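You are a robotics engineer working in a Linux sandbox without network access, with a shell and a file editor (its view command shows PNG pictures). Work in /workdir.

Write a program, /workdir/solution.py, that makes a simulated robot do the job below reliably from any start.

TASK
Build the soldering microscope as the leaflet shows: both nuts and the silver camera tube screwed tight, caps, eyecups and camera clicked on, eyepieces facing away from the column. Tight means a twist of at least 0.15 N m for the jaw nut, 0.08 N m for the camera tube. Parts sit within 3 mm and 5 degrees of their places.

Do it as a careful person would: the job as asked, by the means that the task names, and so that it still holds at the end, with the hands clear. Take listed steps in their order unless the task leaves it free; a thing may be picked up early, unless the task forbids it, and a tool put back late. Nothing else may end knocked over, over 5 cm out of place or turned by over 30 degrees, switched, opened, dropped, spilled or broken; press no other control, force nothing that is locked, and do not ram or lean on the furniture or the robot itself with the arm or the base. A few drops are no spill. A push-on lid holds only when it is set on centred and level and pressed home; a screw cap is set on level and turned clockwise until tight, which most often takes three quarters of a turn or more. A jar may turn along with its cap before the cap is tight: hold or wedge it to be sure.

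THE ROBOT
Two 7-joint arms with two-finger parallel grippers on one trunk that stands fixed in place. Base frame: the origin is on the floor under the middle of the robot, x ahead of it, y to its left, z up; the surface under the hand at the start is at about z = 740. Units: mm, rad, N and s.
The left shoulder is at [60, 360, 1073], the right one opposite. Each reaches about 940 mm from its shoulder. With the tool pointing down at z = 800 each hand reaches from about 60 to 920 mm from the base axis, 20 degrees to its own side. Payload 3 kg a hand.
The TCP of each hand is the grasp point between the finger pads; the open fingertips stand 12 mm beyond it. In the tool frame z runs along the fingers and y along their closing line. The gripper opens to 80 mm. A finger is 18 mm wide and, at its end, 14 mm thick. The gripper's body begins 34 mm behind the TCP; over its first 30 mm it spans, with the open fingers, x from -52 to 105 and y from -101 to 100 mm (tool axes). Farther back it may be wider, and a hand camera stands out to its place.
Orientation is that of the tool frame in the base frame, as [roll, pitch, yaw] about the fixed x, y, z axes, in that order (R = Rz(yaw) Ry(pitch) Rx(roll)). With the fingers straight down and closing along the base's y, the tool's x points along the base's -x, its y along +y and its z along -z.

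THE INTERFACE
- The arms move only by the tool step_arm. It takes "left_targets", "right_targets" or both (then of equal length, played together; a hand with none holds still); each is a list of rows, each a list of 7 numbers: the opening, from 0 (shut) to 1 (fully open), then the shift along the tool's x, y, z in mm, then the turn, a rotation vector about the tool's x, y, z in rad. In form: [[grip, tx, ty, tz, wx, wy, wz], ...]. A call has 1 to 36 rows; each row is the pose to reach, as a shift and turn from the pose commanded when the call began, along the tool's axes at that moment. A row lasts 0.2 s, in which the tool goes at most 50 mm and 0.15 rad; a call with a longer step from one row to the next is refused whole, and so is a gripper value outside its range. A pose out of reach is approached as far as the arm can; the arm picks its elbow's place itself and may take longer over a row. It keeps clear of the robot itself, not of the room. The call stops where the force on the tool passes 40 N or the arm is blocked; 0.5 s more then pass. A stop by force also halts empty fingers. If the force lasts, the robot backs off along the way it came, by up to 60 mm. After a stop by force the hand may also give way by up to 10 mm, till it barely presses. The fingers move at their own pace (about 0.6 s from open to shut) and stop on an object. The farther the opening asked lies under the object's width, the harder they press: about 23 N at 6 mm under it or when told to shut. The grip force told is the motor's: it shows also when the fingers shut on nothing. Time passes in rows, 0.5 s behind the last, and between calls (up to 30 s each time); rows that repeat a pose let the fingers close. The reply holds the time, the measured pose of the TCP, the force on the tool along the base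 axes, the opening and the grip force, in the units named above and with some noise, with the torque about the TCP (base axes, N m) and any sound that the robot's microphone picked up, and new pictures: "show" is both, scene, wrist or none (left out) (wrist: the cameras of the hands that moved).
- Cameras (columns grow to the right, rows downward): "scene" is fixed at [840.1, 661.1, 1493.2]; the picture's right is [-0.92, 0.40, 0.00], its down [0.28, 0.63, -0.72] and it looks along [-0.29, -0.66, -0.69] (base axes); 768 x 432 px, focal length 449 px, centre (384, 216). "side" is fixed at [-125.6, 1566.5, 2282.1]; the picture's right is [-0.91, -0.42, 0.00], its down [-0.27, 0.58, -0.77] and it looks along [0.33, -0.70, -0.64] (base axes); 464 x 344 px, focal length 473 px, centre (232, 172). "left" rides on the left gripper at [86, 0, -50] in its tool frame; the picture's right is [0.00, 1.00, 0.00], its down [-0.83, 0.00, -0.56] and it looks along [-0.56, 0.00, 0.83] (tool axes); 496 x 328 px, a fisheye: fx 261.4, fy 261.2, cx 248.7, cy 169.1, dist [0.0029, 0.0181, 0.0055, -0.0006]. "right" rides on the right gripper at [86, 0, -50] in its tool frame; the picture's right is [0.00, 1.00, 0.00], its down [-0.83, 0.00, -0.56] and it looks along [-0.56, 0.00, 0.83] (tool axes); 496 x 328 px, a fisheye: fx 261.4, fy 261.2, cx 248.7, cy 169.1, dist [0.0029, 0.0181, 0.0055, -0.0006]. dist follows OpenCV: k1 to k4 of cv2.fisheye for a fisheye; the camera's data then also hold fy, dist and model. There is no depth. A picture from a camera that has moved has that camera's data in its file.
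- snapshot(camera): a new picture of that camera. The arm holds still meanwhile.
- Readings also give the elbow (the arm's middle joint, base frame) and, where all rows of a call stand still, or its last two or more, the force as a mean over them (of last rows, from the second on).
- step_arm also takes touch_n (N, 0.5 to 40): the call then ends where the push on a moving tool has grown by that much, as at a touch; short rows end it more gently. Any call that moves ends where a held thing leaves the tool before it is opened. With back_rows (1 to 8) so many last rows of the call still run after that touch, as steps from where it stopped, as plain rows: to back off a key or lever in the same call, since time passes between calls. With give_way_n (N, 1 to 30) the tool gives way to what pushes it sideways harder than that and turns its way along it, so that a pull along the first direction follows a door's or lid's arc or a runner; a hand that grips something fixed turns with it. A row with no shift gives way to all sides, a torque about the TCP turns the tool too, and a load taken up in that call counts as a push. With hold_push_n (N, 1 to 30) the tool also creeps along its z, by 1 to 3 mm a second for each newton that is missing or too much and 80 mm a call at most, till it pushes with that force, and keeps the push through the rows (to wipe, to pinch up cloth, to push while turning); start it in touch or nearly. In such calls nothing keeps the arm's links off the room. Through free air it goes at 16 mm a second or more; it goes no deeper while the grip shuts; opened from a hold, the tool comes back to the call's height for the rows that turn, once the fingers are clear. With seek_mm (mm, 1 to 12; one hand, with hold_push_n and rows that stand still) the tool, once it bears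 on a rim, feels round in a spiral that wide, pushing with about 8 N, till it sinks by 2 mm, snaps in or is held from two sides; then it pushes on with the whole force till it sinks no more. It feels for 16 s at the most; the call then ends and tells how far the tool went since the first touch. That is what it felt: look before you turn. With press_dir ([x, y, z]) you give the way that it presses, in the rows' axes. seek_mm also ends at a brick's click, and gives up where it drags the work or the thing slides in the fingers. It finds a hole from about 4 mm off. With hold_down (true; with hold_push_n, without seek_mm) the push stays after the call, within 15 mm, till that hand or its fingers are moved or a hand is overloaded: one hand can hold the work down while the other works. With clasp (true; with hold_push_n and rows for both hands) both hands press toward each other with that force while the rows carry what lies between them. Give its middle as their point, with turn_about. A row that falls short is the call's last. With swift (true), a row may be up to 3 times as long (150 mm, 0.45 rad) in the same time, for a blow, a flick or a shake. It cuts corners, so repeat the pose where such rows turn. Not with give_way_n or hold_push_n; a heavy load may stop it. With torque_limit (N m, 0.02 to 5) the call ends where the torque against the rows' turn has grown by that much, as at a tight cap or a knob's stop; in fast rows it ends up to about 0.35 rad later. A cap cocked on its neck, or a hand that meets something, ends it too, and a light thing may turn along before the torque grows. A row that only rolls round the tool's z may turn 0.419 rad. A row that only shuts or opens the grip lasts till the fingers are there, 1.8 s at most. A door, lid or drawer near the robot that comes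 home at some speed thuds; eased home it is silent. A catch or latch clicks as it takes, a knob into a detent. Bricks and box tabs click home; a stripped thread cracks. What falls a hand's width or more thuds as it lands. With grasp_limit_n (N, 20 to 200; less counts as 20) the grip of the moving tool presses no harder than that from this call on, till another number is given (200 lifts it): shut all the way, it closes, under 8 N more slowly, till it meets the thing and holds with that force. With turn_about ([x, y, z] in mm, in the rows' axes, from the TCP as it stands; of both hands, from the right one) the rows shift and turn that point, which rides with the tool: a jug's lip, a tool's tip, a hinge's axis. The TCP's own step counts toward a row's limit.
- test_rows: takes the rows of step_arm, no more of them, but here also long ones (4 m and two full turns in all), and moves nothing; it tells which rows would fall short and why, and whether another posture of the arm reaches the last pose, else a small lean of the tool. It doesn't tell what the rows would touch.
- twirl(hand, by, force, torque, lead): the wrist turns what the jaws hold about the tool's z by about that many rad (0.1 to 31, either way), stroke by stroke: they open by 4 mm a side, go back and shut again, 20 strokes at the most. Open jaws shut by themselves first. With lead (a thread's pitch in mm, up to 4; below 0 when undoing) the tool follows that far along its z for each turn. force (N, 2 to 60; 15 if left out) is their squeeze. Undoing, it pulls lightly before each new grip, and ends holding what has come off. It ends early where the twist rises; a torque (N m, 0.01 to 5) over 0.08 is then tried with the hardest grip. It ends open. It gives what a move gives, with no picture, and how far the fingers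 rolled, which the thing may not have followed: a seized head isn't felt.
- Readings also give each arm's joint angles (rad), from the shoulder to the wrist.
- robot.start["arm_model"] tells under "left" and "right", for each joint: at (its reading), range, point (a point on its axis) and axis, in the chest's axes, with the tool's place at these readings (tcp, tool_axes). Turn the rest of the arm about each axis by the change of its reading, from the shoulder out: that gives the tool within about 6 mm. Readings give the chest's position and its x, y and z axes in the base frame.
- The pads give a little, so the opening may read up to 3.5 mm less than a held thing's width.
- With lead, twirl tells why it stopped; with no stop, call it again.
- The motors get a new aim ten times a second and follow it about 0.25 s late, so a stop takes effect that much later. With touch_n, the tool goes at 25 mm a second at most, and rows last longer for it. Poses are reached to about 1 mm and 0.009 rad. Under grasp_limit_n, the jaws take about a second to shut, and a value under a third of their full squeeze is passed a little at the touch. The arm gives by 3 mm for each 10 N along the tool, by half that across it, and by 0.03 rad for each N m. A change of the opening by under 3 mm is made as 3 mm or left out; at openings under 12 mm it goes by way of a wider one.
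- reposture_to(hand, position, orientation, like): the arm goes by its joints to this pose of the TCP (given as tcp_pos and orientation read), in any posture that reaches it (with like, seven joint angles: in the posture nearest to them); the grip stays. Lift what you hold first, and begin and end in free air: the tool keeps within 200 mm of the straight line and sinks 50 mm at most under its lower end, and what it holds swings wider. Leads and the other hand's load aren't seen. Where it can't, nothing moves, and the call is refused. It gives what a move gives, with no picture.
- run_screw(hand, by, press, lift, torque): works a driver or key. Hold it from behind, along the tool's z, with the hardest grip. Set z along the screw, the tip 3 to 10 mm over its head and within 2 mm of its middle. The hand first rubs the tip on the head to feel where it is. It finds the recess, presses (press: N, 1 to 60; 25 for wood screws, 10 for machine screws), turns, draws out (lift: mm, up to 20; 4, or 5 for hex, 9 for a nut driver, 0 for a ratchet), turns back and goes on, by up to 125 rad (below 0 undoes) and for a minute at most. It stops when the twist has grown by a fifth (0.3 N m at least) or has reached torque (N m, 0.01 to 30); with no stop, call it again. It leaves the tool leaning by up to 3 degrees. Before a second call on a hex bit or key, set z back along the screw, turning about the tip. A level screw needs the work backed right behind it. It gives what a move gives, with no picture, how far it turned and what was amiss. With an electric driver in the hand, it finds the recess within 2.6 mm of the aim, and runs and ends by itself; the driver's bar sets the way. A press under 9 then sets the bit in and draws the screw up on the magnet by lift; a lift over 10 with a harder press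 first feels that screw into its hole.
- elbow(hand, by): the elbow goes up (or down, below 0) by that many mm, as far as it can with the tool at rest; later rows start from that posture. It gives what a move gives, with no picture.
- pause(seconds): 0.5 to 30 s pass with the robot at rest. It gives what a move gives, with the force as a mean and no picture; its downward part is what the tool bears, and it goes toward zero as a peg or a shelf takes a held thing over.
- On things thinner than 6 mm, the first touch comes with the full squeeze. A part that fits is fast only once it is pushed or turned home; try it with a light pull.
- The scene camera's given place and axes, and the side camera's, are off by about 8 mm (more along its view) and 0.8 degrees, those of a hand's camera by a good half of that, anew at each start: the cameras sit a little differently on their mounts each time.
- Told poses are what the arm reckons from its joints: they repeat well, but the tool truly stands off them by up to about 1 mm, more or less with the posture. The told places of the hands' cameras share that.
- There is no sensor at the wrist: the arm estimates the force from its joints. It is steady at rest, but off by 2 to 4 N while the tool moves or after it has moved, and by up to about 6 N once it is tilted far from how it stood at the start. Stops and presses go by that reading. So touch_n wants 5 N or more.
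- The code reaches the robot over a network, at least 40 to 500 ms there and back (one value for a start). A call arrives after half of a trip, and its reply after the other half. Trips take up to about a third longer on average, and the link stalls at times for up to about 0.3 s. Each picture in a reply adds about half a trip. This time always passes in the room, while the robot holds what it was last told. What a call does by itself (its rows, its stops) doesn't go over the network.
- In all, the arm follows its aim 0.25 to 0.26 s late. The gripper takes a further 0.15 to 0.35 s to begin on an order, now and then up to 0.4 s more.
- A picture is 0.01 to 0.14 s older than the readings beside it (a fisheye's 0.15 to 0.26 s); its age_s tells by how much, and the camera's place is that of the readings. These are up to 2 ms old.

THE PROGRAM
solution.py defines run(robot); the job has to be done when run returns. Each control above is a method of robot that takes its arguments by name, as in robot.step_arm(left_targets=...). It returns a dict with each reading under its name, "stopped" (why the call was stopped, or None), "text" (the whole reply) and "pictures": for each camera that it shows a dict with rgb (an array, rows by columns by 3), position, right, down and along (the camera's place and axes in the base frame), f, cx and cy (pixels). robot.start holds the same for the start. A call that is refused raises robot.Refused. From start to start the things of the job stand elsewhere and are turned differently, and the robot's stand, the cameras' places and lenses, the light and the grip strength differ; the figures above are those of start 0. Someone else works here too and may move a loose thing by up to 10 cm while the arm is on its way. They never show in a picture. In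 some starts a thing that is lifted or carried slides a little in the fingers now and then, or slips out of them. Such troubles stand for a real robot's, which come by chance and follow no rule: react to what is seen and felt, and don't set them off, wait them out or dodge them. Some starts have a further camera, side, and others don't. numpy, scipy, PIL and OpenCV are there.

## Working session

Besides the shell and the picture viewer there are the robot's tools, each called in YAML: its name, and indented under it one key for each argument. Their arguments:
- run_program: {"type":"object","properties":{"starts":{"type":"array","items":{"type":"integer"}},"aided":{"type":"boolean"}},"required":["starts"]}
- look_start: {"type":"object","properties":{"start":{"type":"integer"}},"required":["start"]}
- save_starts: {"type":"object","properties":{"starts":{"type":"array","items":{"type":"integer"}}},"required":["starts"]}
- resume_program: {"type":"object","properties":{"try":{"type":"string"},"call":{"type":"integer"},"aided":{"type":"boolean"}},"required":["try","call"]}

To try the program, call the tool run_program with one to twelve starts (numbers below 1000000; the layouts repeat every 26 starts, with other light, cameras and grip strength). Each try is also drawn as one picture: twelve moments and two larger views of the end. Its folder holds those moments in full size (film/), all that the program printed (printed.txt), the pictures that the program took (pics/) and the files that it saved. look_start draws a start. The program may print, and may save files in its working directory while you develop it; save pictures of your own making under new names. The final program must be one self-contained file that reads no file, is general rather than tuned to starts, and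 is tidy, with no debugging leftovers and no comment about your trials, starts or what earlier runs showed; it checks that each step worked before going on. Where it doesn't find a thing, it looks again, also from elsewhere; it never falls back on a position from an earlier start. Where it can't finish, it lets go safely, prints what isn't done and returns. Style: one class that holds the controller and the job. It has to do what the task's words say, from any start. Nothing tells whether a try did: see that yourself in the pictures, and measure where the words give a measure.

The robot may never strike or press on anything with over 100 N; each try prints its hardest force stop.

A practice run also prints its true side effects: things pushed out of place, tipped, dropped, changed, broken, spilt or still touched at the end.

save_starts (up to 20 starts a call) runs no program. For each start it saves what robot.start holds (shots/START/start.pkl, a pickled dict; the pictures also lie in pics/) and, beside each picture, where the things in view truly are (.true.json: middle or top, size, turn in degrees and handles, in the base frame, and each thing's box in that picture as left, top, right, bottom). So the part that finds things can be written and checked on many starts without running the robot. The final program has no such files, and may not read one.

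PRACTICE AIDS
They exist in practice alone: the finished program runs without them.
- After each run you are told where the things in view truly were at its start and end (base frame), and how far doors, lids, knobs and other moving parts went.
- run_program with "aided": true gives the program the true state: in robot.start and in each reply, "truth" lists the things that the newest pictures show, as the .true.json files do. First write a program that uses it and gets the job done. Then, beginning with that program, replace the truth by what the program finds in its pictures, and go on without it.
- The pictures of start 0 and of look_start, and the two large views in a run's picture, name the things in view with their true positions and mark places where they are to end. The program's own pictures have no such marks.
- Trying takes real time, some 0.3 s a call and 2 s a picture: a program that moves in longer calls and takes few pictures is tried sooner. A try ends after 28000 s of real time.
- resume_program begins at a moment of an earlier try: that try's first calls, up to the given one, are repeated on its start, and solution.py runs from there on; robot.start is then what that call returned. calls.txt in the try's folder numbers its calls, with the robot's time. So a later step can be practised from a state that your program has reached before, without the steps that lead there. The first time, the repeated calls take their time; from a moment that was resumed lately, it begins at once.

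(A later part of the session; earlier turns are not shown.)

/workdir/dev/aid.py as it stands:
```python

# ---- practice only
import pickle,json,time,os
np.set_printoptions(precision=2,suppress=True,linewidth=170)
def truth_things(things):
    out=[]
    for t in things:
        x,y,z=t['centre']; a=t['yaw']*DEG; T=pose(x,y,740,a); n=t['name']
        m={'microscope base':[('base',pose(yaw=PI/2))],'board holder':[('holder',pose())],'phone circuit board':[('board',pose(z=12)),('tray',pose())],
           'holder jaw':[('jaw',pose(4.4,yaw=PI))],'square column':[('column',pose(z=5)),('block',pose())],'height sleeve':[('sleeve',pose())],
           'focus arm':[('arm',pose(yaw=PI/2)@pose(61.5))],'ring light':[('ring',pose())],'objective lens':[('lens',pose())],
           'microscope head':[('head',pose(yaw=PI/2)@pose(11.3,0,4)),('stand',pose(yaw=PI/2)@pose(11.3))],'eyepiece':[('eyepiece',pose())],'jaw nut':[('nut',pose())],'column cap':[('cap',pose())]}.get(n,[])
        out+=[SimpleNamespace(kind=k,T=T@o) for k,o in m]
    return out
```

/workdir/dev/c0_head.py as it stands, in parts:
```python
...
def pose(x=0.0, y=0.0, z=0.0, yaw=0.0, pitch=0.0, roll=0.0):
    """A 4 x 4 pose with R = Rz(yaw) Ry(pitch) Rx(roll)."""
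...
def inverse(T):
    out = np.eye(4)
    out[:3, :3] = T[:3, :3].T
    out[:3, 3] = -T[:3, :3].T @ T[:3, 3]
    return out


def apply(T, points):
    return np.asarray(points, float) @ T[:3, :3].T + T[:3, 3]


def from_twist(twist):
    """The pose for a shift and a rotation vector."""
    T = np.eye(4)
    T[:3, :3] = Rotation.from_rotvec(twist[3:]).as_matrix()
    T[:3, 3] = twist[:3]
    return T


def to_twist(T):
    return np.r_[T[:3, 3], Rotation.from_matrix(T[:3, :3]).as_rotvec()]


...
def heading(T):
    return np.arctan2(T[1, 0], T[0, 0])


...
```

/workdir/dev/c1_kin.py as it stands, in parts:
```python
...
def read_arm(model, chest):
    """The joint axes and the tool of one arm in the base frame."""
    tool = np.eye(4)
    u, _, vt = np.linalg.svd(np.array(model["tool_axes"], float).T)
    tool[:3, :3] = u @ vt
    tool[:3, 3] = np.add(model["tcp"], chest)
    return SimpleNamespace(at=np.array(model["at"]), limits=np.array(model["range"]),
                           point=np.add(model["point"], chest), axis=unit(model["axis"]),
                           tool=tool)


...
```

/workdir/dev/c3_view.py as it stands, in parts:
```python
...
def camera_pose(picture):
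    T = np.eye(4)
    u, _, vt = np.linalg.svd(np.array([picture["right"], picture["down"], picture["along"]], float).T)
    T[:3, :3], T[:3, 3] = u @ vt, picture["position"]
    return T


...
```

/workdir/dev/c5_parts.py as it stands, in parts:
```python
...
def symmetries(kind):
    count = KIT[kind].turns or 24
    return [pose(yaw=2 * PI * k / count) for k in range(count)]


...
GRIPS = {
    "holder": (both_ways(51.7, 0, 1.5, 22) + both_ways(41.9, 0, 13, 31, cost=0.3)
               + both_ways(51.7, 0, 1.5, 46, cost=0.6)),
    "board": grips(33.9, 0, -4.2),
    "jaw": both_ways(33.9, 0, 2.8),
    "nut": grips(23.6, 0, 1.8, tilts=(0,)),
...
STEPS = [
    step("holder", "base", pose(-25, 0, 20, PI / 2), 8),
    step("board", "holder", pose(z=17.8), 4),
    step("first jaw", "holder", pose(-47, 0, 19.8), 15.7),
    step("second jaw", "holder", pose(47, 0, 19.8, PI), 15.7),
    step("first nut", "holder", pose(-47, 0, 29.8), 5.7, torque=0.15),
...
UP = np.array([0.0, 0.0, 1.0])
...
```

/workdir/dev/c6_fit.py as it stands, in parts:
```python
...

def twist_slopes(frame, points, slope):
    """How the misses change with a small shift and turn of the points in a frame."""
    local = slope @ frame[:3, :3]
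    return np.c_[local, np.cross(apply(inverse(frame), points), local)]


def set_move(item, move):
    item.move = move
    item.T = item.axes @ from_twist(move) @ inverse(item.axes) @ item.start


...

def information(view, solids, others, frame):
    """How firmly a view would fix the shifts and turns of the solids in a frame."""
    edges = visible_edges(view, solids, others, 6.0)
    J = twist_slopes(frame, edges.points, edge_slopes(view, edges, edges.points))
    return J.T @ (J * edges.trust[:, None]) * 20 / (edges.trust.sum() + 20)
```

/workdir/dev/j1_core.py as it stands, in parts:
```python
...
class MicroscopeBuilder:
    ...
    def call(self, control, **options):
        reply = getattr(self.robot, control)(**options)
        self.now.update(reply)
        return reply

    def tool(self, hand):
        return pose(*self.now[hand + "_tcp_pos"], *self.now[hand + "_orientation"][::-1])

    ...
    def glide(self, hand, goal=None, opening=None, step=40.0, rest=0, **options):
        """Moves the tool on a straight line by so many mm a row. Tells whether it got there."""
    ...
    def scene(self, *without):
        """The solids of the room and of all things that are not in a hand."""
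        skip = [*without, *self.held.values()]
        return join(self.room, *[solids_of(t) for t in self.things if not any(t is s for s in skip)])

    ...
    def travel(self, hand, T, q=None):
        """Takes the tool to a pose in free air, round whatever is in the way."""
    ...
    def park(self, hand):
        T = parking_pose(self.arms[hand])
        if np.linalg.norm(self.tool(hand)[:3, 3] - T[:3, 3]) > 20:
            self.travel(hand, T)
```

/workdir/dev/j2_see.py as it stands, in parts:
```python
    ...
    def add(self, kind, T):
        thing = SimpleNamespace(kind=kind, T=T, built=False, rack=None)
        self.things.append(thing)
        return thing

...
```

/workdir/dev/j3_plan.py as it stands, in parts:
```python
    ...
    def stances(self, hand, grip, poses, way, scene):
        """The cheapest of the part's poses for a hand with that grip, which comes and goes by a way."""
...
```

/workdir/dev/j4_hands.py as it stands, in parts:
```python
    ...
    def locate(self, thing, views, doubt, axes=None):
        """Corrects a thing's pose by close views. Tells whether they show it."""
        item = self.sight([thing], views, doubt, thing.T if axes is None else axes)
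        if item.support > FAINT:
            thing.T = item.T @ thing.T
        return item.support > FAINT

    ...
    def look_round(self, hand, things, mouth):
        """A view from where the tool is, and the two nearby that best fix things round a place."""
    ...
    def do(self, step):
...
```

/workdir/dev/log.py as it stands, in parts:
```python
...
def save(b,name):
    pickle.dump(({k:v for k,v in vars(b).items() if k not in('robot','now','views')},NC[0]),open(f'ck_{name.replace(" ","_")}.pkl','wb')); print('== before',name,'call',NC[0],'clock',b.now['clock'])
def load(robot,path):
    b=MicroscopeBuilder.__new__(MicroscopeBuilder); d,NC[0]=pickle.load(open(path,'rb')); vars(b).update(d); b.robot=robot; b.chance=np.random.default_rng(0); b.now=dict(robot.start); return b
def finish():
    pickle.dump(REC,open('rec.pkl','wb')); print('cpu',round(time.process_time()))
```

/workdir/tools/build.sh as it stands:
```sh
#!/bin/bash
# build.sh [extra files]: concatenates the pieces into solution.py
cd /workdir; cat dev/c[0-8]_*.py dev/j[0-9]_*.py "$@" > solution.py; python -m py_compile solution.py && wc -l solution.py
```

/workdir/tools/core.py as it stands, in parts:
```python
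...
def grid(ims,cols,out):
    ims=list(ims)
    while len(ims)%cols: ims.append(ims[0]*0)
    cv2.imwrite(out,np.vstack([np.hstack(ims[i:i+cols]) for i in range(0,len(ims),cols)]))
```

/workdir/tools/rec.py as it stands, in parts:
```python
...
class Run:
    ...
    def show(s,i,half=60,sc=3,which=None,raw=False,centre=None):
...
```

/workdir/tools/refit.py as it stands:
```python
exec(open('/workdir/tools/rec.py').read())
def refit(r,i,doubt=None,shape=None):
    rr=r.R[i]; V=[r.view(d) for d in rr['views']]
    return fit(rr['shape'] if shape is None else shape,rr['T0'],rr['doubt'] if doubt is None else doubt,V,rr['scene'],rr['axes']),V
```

```bash
cd /workdir; python - <<'E'
import re
p='dev/c0_head.py'; s=open(p).read()
s=s.replace('''def apply(T, points):''','''def rigid(T):
    """The nearest pose with square unit axes."""
    u, _, vt = np.linalg.svd(T[:3, :3])
    out = np.array(T, float)
    out[:3, :3] = u @ vt
    return out


def frame(axes, origin):
    return rigid(np.vstack([np.c_[np.transpose(axes), origin], [0, 0, 0, 1]]))


def apply(T, points):''')
open(p,'w').write(s)
p='dev/c1_kin.py'; s=open(p).read()
s=s.replace('''    tool = np.eye(4)
    u, _, vt = np.linalg.svd(np.array(model["tool_axes"], float).T)
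    tool[:3, :3] = u @ vt
    tool[:3, 3] = np.add(model["tcp"], chest)
''','').replace("tool=tool)",'tool=frame(model["tool_axes"], np.add(model["tcp"], chest)))')
open(p,'w').write(s)
p='dev/c3_view.py'; s=open(p).read()
s=s.replace('''    T = np.eye(4)
    u, _, vt = np.linalg.svd(np.array([picture["right"], picture["down"], picture["along"]], float).T)
    T[:3, :3], T[:3, 3] = u @ vt, picture["position"]
    return T
''','''    return frame([picture["right"], picture["down"], picture["along"]], picture["position"])
''')
open(p,'w').write(s)
p='dev/c6_fit.py'; s=open(p).read()
s=s.replace("item.T = item.axes @ from_twist(move) @ inverse(item.axes) @ item.start","item.T = rigid(item.axes @ from_twist(move) @ inverse(item.axes) @ item.start)")
s=s.replace("def twist_slopes(frame, points, slope):","def twist_slopes(axes, points, slope):").replace("slope @ frame[:3, :3]","slope @ axes[:3, :3]").replace("apply(inverse(frame), points)","apply(inverse(axes), points)")
s=s.replace("def information(view, solids, others, frame):","def information(view, solids, others, axes):").replace("J = twist_slopes(frame,","J = twist_slopes(axes,").replace("in a frame.","along some axes.")
open(p,'w').write(s)
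p='dev/log.py'; s=open(p).read()
s=s.replace("b.now=dict(robot.start); return b","b.now=dict(robot.start)\n    for t in b.things: t.T=rigid(t.T)\n    return b")
open(p,'w').write(s)
E
grep -n "twirl" runs/01[01]_start0/trace.txt | cut -c1-250 | head -30; grep -n "touch_n" runs/010_start0/trace.txt | tail -4 | cut -c1-200
```

```text
runs/010_start0/trace.txt:192:  #153 twirl r ['by', 'force', 'torque', 'lead'] p=[555.1 -77.3 814.4] F=[-0.9 -0.3  0. ] Tz=0.06 w=36.6 t=398.8 fingers rolled: 13.998 | strokes: 5
runs/010_start0/trace.txt:219:  #172 twirl r ['by', 'force', 'torque', 'lead'] p=[550.6  15.1 814. ] F=[ 0.6 -1.1  1. ] Tz=0.1 w=36.0 t=489.9 fingers rolled: 13.998 | strokes: 6
runs/011_start0/trace.txt:23:  #153 twirl l ['by', 'force', 'torque', 'lead'] p=[557.8 -77.2 808.1] F=[ 1.6  0.  -0.5] Tz=-0.13 w=37.2 t=384.0 fingers rolled: 10.001 | strokes: 4
runs/011_start0/trace.txt:24:  #154 twirl l ['by', 'force', 'torque', 'lead'] p=[557.9 -77.2 807.4] F=[ 0.7  0.  -0.3] Tz=-0.09 w=36.0 t=424.0 fingers rolled: 10.001 | strokes: 4
runs/011_start0/trace.txt:25:  #155 twirl l ['by', 'force', 'torque', 'lead'] p=[558.1 -76.8 806.2] F=[ 1.3 -0.9 -0.8] Tz=-0.04 w=36.9 t=472.8 fingers rolled: 10.001 | strokes: 5
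176:  #142 step_ r ['touch_n'] p=[ 455.4 -268.   755.6] F=[0.9 0.6 1.1] Tz=-0.05 w=33.6 t=333.4 right joints allow a turn about the tool's z of: [2.793, -4.363]
191:  #152 step_ r ['touch_n'] p=[558.  -78.6 810.7] F=[ 0.1 -0.4  2. ] Tz=0.01 w=23.1 t=353.2 right joints allow a turn about the tool's z of: [5.061, -2.094] | stopped in row 7 (right hand): the for
203:  #161 step_ r ['touch_n'] p=[ 563.7 -313.2  755.9] F=[ 0.9 -0.1  1.1] Tz=0.02 w=33.6 t=416.5 right joints allow a turn about the tool's z of: [3.316, -4.538]
218:  #171 step_ r ['touch_n'] p=[554.4  15.6 811.5] F=[-0.3 -1.3  0.5] Tz=-0.01 w=22.8 t=436.8 right joints allow a turn about the tool's z of: [2.094, -5.061] | stopped in row 5 (right hand): the fo
```

```bash
cd /workdir; cat > dev/r1.py <<'E'
def both(b,hand,tube,H,tag):
    V=b.look_round(hand,[tube,H],tube.T)
    b.locate(H,V,[2,2,1,.01,.01,.05]); b.locate(tube,V,[3,3,3,.04,.04,1e-4]); b.locate(H,V,[1,1,1,.01,.01,.02])
    print(tag,'tube in head',to_twist(inverse(H.T@pose(19.1,0,96.1))@tube.T)[:3],(inverse(H.T)@tube.T)[:2,2]*57,'head yaw',heading(H.T)*57.3,H.T[:3,3],H.T[:2,2]*57)
def run(robot):
    b=load(robot,'/workdir/runs/014_start0/ck_tube.pkl'); VERB[0]=False
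    H=b.built['head']; tube=[t for t in b.things if t.kind=='tube'][0]; hand='right'; g=GRIPS['tube'][0]
    try:
        b.do(STEPS[13]); save(b,'tube2')
        b.park('left'); st=b.stances(hand,g,[tube.T@S for S in symmetries('tube')],60*UP,b.scene(tube)); tube.T=st.T
        b.travel(hand,st.high,st.q); b.opening[hand]=40
        both(b,hand,tube,H,'start'); save(b,'tube3')
        base=H.T@pose(19.1,0,96.1); base=base@pose(yaw=heading(tube.T)-heading(base)); z=(inverse(base)@tube.T)[2,3]
        b.glide(hand,base@pose(z=z+20)@g.T@pose(yaw=-1.2)); b.glide(hand,base@pose(z=z)@g.T@pose(yaw=-1.2),step=5,rest=1); A=b.aim[hand].copy()
        for k in range(10):
            b.glide(hand,opening=15,rest=1); out=[]
            b.glide(hand,b.aim[hand]@pose(z=1.5))
            for j in range(3):
                r=b.call('step_arm',right_targets=[[15/80,0,0,0.0,0,0,0.4*(i+1)] for i in range(2)],torque_limit=0.2); b.aim[hand]=b.aim[hand]@pose(yaw=0.8)
                out.append(f"{r['right_tcp_pos']} F{r['right_wrist_force'][2]} T{r['right_ft_torque'][2]} {r['stopped'] or ''} {[l for l in r['text'].split(chr(10)) if 'heard' in l] or ''}")
                if r['stopped']: b.aim[hand]=b.tool(hand); break
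            print(k,out)
            b.glide(hand,opening=36,rest=1); b.glide(hand,A)
            if k in(3,9) or r['stopped']:
                b.glide(hand,A@pose(z=-50,yaw=1.2)); both(b,hand,tube,H,'end'); b.glide(hand,A@pose(z=-25)); b.glide(hand,A,step=5)
    except Exception: traceback.print_exc(file=sys.stdout)
    finish()
E
tools/build.sh dev/aid.py dev/log.py dev/r1.py
```

```text
1572 solution.py
```

resume_program:
  try: "014_start0"
  call: 366

```text
start 0: the program ran to its end; ended at 1156 s after 123 calls; force stops 0; side effects: ms tube is still touched; picture: runs/018_start0/film.png
truly, at the start (base frame, mm): microscope base middle [581.0, -29.0, 775.0], turned -87.0 degrees; board holder middle [540.0, 263.0, 758.0], turned 55.0 degrees; phone circuit board middle [411.0, 151.0, 754.0], turned -99.0 degrees; holder jaw middle [541.0, 398.0, 745.0], turned 149.0 degrees; holder jaw middle [562.0, 145.0, 745.0], turned -2.0 degrees; square column middle [672.0, 153.0, 845.0], turned -84.0 degrees; height sleeve middle [376.0, -44.0, 775.0], turned -113.0 degrees; focus arm middle [817.0, 225.0, 769.0], turned 118.0 degrees; ring light middle [663.0, -347.0, 758.0], turned -34.0 degrees; objective lens middle [523.0, -427.0, 754.0], turned -87.0 degrees; microscope head middle [659.0, -211.0, 806.0], turned -75.0 degrees; eyepiece middle [780.0, 29.0, 763.0], turned -21.0 degrees; eyepiece middle [407.0, -263.0, 763.0], turned -179.0 degrees; jaw nut middle [565.0, -313.0, 747.0], turned 55.0 degrees; jaw nut middle [456.0, -268.0, 747.0], turned -110.0 degrees; column cap middle [493.0, 129.0, 748.0], turned 97.0 degrees
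truly, at the end (base frame, mm): microscope base middle [581.0, -29.0, 775.0], turned -87.0 degrees; board holder middle [556.0, -30.0, 778.0], turned -87.0 degrees; phone circuit board middle [556.0, -31.0, 780.0], turned -87.0 degrees; holder jaw middle [558.0, -73.0, 785.0], turned -88.0 degrees; holder jaw middle [553.0, 13.0, 785.0], turned 94.0 degrees; square column middle [665.0, -25.0, 860.0], turned -87.0 degrees; height sleeve middle [666.0, -25.0, 845.0], turned -169.0 degrees; focus arm middle [602.0, -28.0, 907.0], turned -87.0 degrees; ring light middle [556.0, -30.0, 885.0], turned 124.0 degrees; objective lens middle [555.0, -30.0, 900.0], turned -40.0 degrees; microscope head middle [556.0, -20.0, 955.0], turned 169.0 degrees; eyepiece middle [780.0, 29.0, 763.0], turned -21.0 degrees; eyepiece middle [407.0, -263.0, 763.0], turned -179.0 degrees; jaw nut middle [553.0, 17.0, 801.0], turned -173.0 degrees; jaw nut middle [558.0, -77.0, 798.0], turned -19.0 degrees; column cap middle [663.0, -25.0, 956.0], turned -177.0 degrees
tube left 90 [ 0.  0. 21.] 1.5 2.2
   left 3.4
   off [ 0.21 -0.03  2.95 -0.09 -0.27  0.  ]
== before tube2 call 392 clock 965.8
start tube in head [-0.78 -2.17  2.45] [1.52 3.54] head yaw 2.8584045747848172 [556.09 -30.38 893.8 ] [-1.64 -0.11]
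== before tube3 call 398 clock 979.7
0 ['[571.1, -29.8, 1019.7] F3.1 T0.04  ', '[571.1, -30.3, 1019.6] F2.5 T-0.06  ', '[571.2, -30.1, 1019.5] F2.6 T-0.16  ']
1 ['[571.6, -29.9, 1019.8] F1.6 T-0.05  ', '[571.6, -30.4, 1019.6] F2.1 T-0.1  ', '[571.8, -30.1, 1019.5] F2.7 T-0.06  ']
2 ['[571.4, -29.9, 1019.7] F0.6 T-0.09  ', '[571.1, -29.4, 1019.2] F2.1 T-0.04  ', '[571.3, -29.4, 1019.1] F3.5 T-0.06  ']
3 ['[571.5, -30.4, 1019.7] F2.2 T-0.07  ', '[571.2, -29.9, 1019.5] F2.9 T-0.05  ', '[571.4, -30.2, 1019.4] F2.0 T-0.13  ']
end tube in head [-0.91 -0.85  1.96] [1.44 3.79] head yaw 1.7719098412288037 [556.24 -30.95 894.3 ] [-1.62 -0.33]
4 ['[571.9, -29.4, 1020.0] F3.6 T-0.06  ', '[571.6, -29.9, 1019.9] F2.9 T-0.13  ', '[571.7, -30.2, 1019.6] F4.7 T-0.05  ']
5 ['[571.1, -29.6, 1019.5] F0.8 T0.02  ', '[570.7, -29.8, 1019.4] F2.2 T-0.09  ', '[571.6, -29.8, 1019.4] F2.3 T-0.12  ']
6 ['[571.6, -30.2, 1019.5] F2.3 T-0.03  ', '[571.7, -30.1, 1019.4] F2.6 T0.0  ', '[571.5, -30.1, 1019.3] F3.7 T-0.03  ']
7 ['[571.6, -29.6, 1019.9] F1.8 T-0.08  ', '[571.4, -29.9, 1019.7] F0.8 T-0.04  ', '[571.1, -30.6, 1020.0] F3.7 T0.2  ']
8 ['[571.4, -30.7, 1021.9] F4.2 T0.13  ', '[572.3, -31.7, 1023.9] F8.8 T0.14  ', '[572.1, -32.2, 1023.5] F-1.5 T-0.05 stopped in row 2 (right hand): the torque grew by the amount asked; the commanded pose is now the measured one ']
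end tube in head [-0.91 -0.85  1.96] [1.44 3.79] head yaw 1.7719098412288037 [556.24 -30.95 894.3 ] [-1.62 -0.33]
9 ['[570.6, -26.0, 1035.6] F0.8 T-0.02 stopped in row 2 (right hand): the torque grew by the amount asked; the commanded pose is now the measured one ']
end tube in head [-0.91 -0.85  1.96] [1.44 3.79] head yaw 1.7719098412288037 [556.24 -30.95 894.3 ] [-1.62 -0.33]
cpu 8
```

```bash
cd /workdir; cat > /tmp/a.py <<'E'
exec(open('/workdir/tools/refit.py').read())
r=Run('018')
for i,x in enumerate(r.R): print(i,x['who'],x['kind'],round(x['support'],2),x['call'])
n=len(r.R)
ims=r.show(13,half=110,sc=2,centre=None)+r.show(16,half=110,sc=2)+r.show(19,half=110,sc=2)
grid(ims,3,'/tmp/o.png')
E
python /tmp/a.py
```

```text
0 locate tube 0.53 371
1 locate tube 0.51 372
2 gauge tube 0.57 376
3 gauge tube 0.57 376
4 gauge tube 0.5 382
5 gauge tube 0.5 382
6 locate_work head 0.42 382
7 locate head 0.43 382
8 gauge tube 0.4 383
9 gauge tube 0.39 383
10 locate_work head 0.41 392
11 locate tube 0.35 392
12 locate head 0.32 398
13 locate tube 0.33 398
14 locate head 0.32 398
15 locate head 0.32 433
16 locate tube 0.26 433
17 locate head 0.32 433
18 locate head 0.07 475
19 locate tube 0.07 475
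20 locate head 0.06 475
21 locate head 0.07 487
22 locate tube 0.09 487
23 locate head 0.06 487
```

View /tmp/o.png

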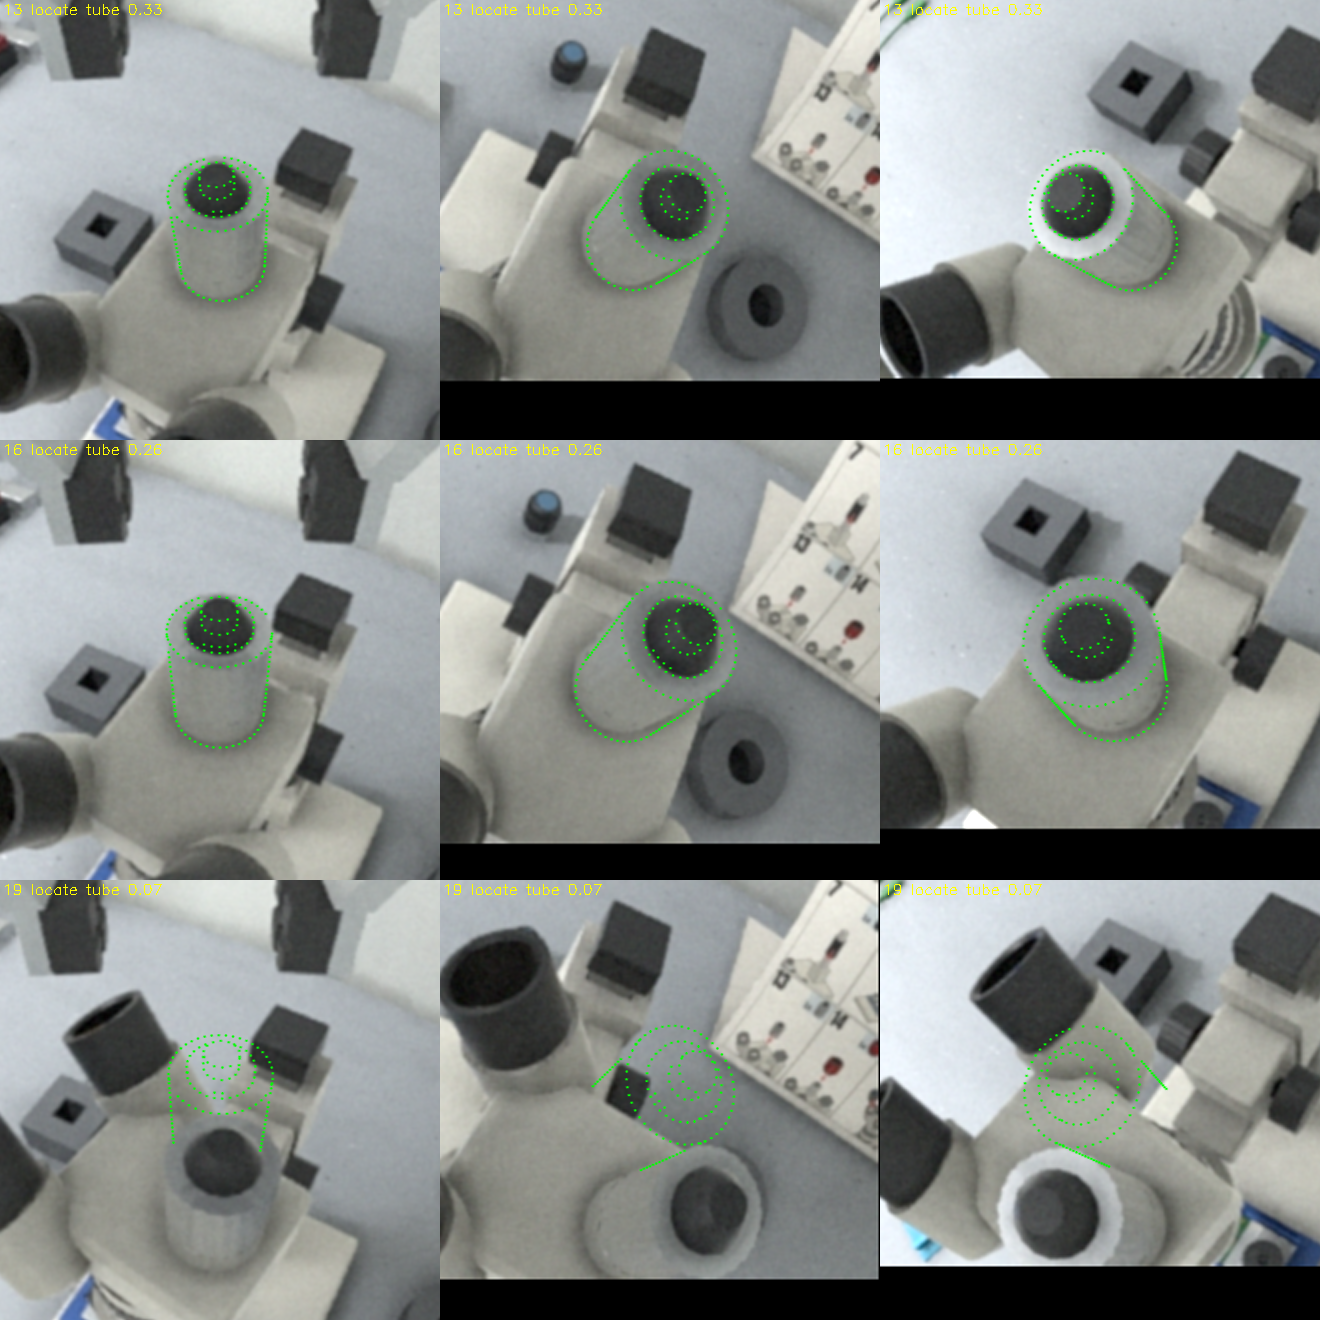

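```bash
cd /workdir; grep -E "#4(4[89]|5[0-9]|6[0-9]|7[0-2]) " runs/018_start0/trace.txt | cut -c1-200
```

```text
  #448 step_ r [] p=[ 571.9  -29.3 1018.1] F=[ 0.2 -0.6  0.7] Tz=-0.08 w=36.0 t=1074.6 
  #449 step_ r [] p=[ 571.9  -29.7 1019.8] F=[ 0.9 -0.8 -0.3] Tz=0.05 w=36.0 t=1079.8 
  #450 step_ r [] p=[ 571.7  -30.1 1019.7] F=[ 0.8 -0.5  0.4] Tz=0.02 w=26.1 t=1081.4 
  #451 step_ r [] p=[ 571.6  -30.  1019.6] F=[ 0.4 -0.6  2.4] Tz=0.01 w=26.1 t=1082.4 
  #452 step_ r ['torque_limit'] p=[ 571.6  -30.2 1019.5] F=[ 1.2 -0.4  2.3] Tz=-0.03 w=26.1 t=1083.6 
  #453 step_ r ['torque_limit'] p=[ 571.7  -30.1 1019.4] F=[ 0.6 -1.   2.6] Tz=0.0 w=26.1 t=1085.0 
  #454 step_ r ['torque_limit'] p=[ 571.5  -30.1 1019.3] F=[-1.  -2.8  3.7] Tz=-0.03 w=26.1 t=1086.3 
  #455 step_ r [] p=[ 571.7  -30.  1018.4] F=[ 1.3 -1.2  0.1] Tz=-0.09 w=36.0 t=1087.9 
  #456 step_ r [] p=[ 571.9  -30.1 1020.3] F=[ 0.2 -1.9 -2. ] Tz=-0.01 w=36.0 t=1092.8 
  #457 step_ r [] p=[ 571.8  -29.9 1020.2] F=[ 0.  -1.8 -2.1] Tz=-0.02 w=26.1 t=1094.4 
  #458 step_ r [] p=[ 571.7  -29.8 1020. ] F=[-0.8 -2.1  1.8] Tz=-0.01 w=26.1 t=1095.5 
  #459 step_ r ['torque_limit'] p=[ 571.6  -29.6 1019.9] F=[2.  0.  1.8] Tz=-0.08 w=26.1 t=1096.7 
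  #460 step_ r ['torque_limit'] p=[ 571.4  -29.9 1019.7] F=[1.8 0.6 0.8] Tz=-0.04 w=26.1 t=1098.0 
  #461 step_ r ['torque_limit'] p=[ 571.1  -30.6 1020. ] F=[-1.7 -3.2  3.7] Tz=0.2 w=26.1 t=1099.2 
  #462 step_ r [] p=[ 570.5  -31.6 1019.9] F=[ 1.5  0.6 -0.6] Tz=0.02 w=36.0 t=1101.5 
  #463 step_ r [] p=[ 571.3  -30.1 1019.9] F=[0.9 0.8 0.4] Tz=-0.1 w=36.0 t=1106.7 
  #464 step_ r [] p=[ 571.1  -29.6 1020. ] F=[-0.1  0.5  0.3] Tz=-0.07 w=26.1 t=1108.3 
  #465 step_ r [] p=[ 571.   -29.6 1019.9] F=[-0.1  0.3  2.7] Tz=-0.08 w=26.1 t=1109.4 
  #466 step_ r ['torque_limit'] p=[ 571.4  -30.7 1021.9] F=[-1.  -2.5  4.2] Tz=0.13 w=26.1 t=1110.6 
  #467 step_ r ['torque_limit'] p=[ 572.3  -31.7 1023.9] F=[-0.6 -4.9  8.8] Tz=0.14 w=26.4 t=1112.0 
  #468 step_ r ['torque_limit'] p=[ 572.1  -32.2 1023.5] F=[ 0.7 -1.2 -1.5] Tz=-0.05 w=27.0 t=1113.0 stopped in row 2 (right hand): the torque grew by the amount asked; the commanded pose is now the m
  #469 step_ r [] p=[ 572.8  -31.2 1023.5] F=[ 1.9 -1.  -0.9] Tz=-0.02 w=36.0 t=1114.7 
  #470 step_ r [] p=[ 571.5  -28.4 1020.2] F=[0.4 0.8 2.6] Tz=-0.15 w=36.0 t=1118.3 
  #471 step_ r [] p=[ 570.1  -29.1 1069.8] F=[ 0.1 -1.2 -1.4] Tz=-0.01 w=36.0 t=1121.2 
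  #472 step_ r ['show'] p=[ 570.1  -29.  1069.7] F=[ 0.3 -1.2 -1.1] Tz=-0.03 w=36.0 t=1122.6 
```

```bash
cd /workdir; python - <<'E'
s=open('dev/r1.py').read()
s=s[:s.index('def run')]+'''def run(robot):
    b=load(robot,'/workdir/runs/018_start0/ck_tube3.pkl'); VERB[0]=False
    H=b.built['head']; tube=[t for t in b.things if t.kind=='tube'][0]; hand='right'; g=GRIPS['tube'][0]
    try:
        base=H.T@pose(19.1,0,96.1); base=base@pose(yaw=heading(tube.T)-heading(base)); z=(inverse(base)@tube.T)[2,3]
        A0=b.aim[hand].copy()
        b.glide(hand,base@pose(z=z+20)@g.T); b.glide(hand,base@pose(z=z)@g.T,step=5,rest=1); A=b.aim[hand].copy()
        for k in range(3):
            r=b.call('twirl',hand=hand,by=12,force=12,torque=0.13,lead=1.0); print(r['text'].replace(chr(10),' | ')[-900:]); b.aim[hand]=b.tool(hand); b.opening[hand]=38
            if 'twist' in r['text']: break
        b.glide(hand,b.aim[hand]@pose(z=-50)); b.glide(hand,A0); both(b,hand,tube,H,'end'); save(b,'tube4')
    except Exception: traceback.print_exc(file=sys.stdout)
    finish()
'''
s=s.replace("[2,2,1,.01,.01,.05]","[2,2,1,.01,.01,.15]")
open('dev/r1.py','w').write(s)
E
tools/build.sh dev/aid.py dev/log.py dev/r1.py
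```

```text
1562 solution.py
```

resume_program:
  try: "018_start0"
  call: 398

```text
start 0: the program ran to its end; ended at 1083 s after 10 calls; force stops 0; side effects: none; picture: runs/019_start0/film.png
truly, at the start (base frame, mm): microscope base middle [581.0, -29.0, 775.0], turned -87.0 degrees; board holder middle [540.0, 263.0, 758.0], turned 55.0 degrees; phone circuit board middle [411.0, 151.0, 754.0], turned -99.0 degrees; holder jaw middle [541.0, 398.0, 745.0], turned 149.0 degrees; holder jaw middle [562.0, 145.0, 745.0], turned -2.0 degrees; square column middle [672.0, 153.0, 845.0], turned -84.0 degrees; height sleeve middle [376.0, -44.0, 775.0], turned -113.0 degrees; focus arm middle [817.0, 225.0, 769.0], turned 118.0 degrees; ring light middle [663.0, -347.0, 758.0], turned -34.0 degrees; objective lens middle [523.0, -427.0, 754.0], turned -87.0 degrees; microscope head middle [659.0, -211.0, 806.0], turned -75.0 degrees; eyepiece middle [780.0, 29.0, 763.0], turned -21.0 degrees; eyepiece middle [407.0, -263.0, 763.0], turned -179.0 degrees; jaw nut middle [565.0, -313.0, 747.0], turned 55.0 degrees; jaw nut middle [456.0, -268.0, 747.0], turned -110.0 degrees; column cap middle [493.0, 129.0, 748.0], turned 97.0 degrees
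truly, at the end (base frame, mm): microscope base middle [581.0, -29.0, 775.0], turned -87.0 degrees; board holder middle [556.0, -30.0, 778.0], turned -87.0 degrees; phone circuit board middle [556.0, -31.0, 780.0], turned -87.0 degrees; holder jaw middle [558.0, -73.0, 785.0], turned -88.0 degrees; holder jaw middle [553.0, 13.0, 785.0], turned 94.0 degrees; square column middle [665.0, -24.0, 860.0], turned -87.0 degrees; height sleeve middle [666.0, -25.0, 845.0], turned -169.0 degrees; focus arm middle [602.0, -27.0, 908.0], turned -87.0 degrees; ring light middle [555.0, -29.0, 886.0], turned 133.0 degrees; objective lens middle [555.0, -28.0, 901.0], turned -25.0 degrees; microscope head middle [544.0, -23.0, 956.0], turned -115.0 degrees; eyepiece middle [780.0, 29.0, 763.0], turned -21.0 degrees; eyepiece middle [407.0, -263.0, 763.0], turned -179.0 degrees; jaw nut middle [553.0, 17.0, 801.0], turned -173.0 degrees; jaw nut middle [558.0, -77.0, 798.0], turned -19.0 degrees; column cap middle [664.0, -24.0, 956.0], turned -177.0 degrees
clock: 1034.6 | left_tcp_pos: [330.0, 410.1, 1299.4] | left_orientation: [-3.136, -0.002, 3.14] | left_wrist_force: [1.1, -1.2, -0.7] | left_mean force: [1.1, -1.15, -0.74] | left_ft_torque: [0.17, 0.05, 0.09] | left_grip_width: 36.9 | left_finger_force: 0.1 | left_joint angles: [-0.145, -0.813, -0.023, 2.185, -0.012, 1.773, -0.164] | left_elbow: [-111.1, 337.1, 1349.9] | right_tcp_pos: [571.6, -29.6, 1018.4] | right_orientation: [-3.114, 0.012, -2.009] | right_wrist_force: [0.6, -0.5, -0.4] | right_mean force: [1.03, -0.67, -0.56] | right_ft_torque: [0.11, 0.05, 0.03] | right_grip_width: 41.4 | right_finger_force: 0.1 | right_joint angles: [0.346, 0.225, 0.246, 1.929, -0.087, 0.972, -0.499] | right_elbow: [193.2, -291.1, 1362.9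] | chest position: [0.1, -0.2, 1073.1] | chest axes: [[1.0, 0.0, 0.0], [0.0, 1.0, 0.0], [0.0, 0.0, 1.0]] | fingers rolled: 12.008 | strokes: 6
0.1, 1299.4] | left_orientation: [-3.136, -0.002, 3.14] | left_wrist_force: [1.3, -0.6, 0.5] | left_mean force: [1.4, -0.6, 0.57] | left_ft_torque: [0.03, -0.06, 0.07] | left_grip_width: 36.9 | left_finger_force: 0.1 | left_joint angles: [-0.145, -0.813, -0.023, 2.185, -0.012, 1.773, -0.164] | left_elbow: [-111.1, 337.1, 1349.9] | right_tcp_pos: [570.6, -31.0, 1018.2] | right_orientation: [-3.105, 0.011, -2.028] | right_wrist_force: [1.6, -1.0, -1.3] | right_mean force: [1.65, -1.4, -1.09] | right_ft_torque: [0.16, 0.15, 0.04] | right_grip_width: 41.4 | right_finger_force: 0.0 | right_joint angles: [0.314, 0.222, 0.281, 1.937, -0.106, 0.967, -0.466] | right_elbow: [192.0, -293.1, 1364.2] | chest position: [0.1, -0.2, 1073.1] | chest axes: [[1.0, 0.0, 0.0], [0.0, 1.0, 0.0], [0.0, 0.0, 1.0]] | fingers rolled: 6.929 | strokes: 5 | stopped: the twist at the wrist rose to the torque asked for
end tube in head [-4.62 -7.23  0.01] [3.56 3.43] head yaw 2.8584045747848172 [556.09 -30.38 893.8 ] [-1.64 -0.11]
== before tube4 call 408 clock 1082.9
cpu 2
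```

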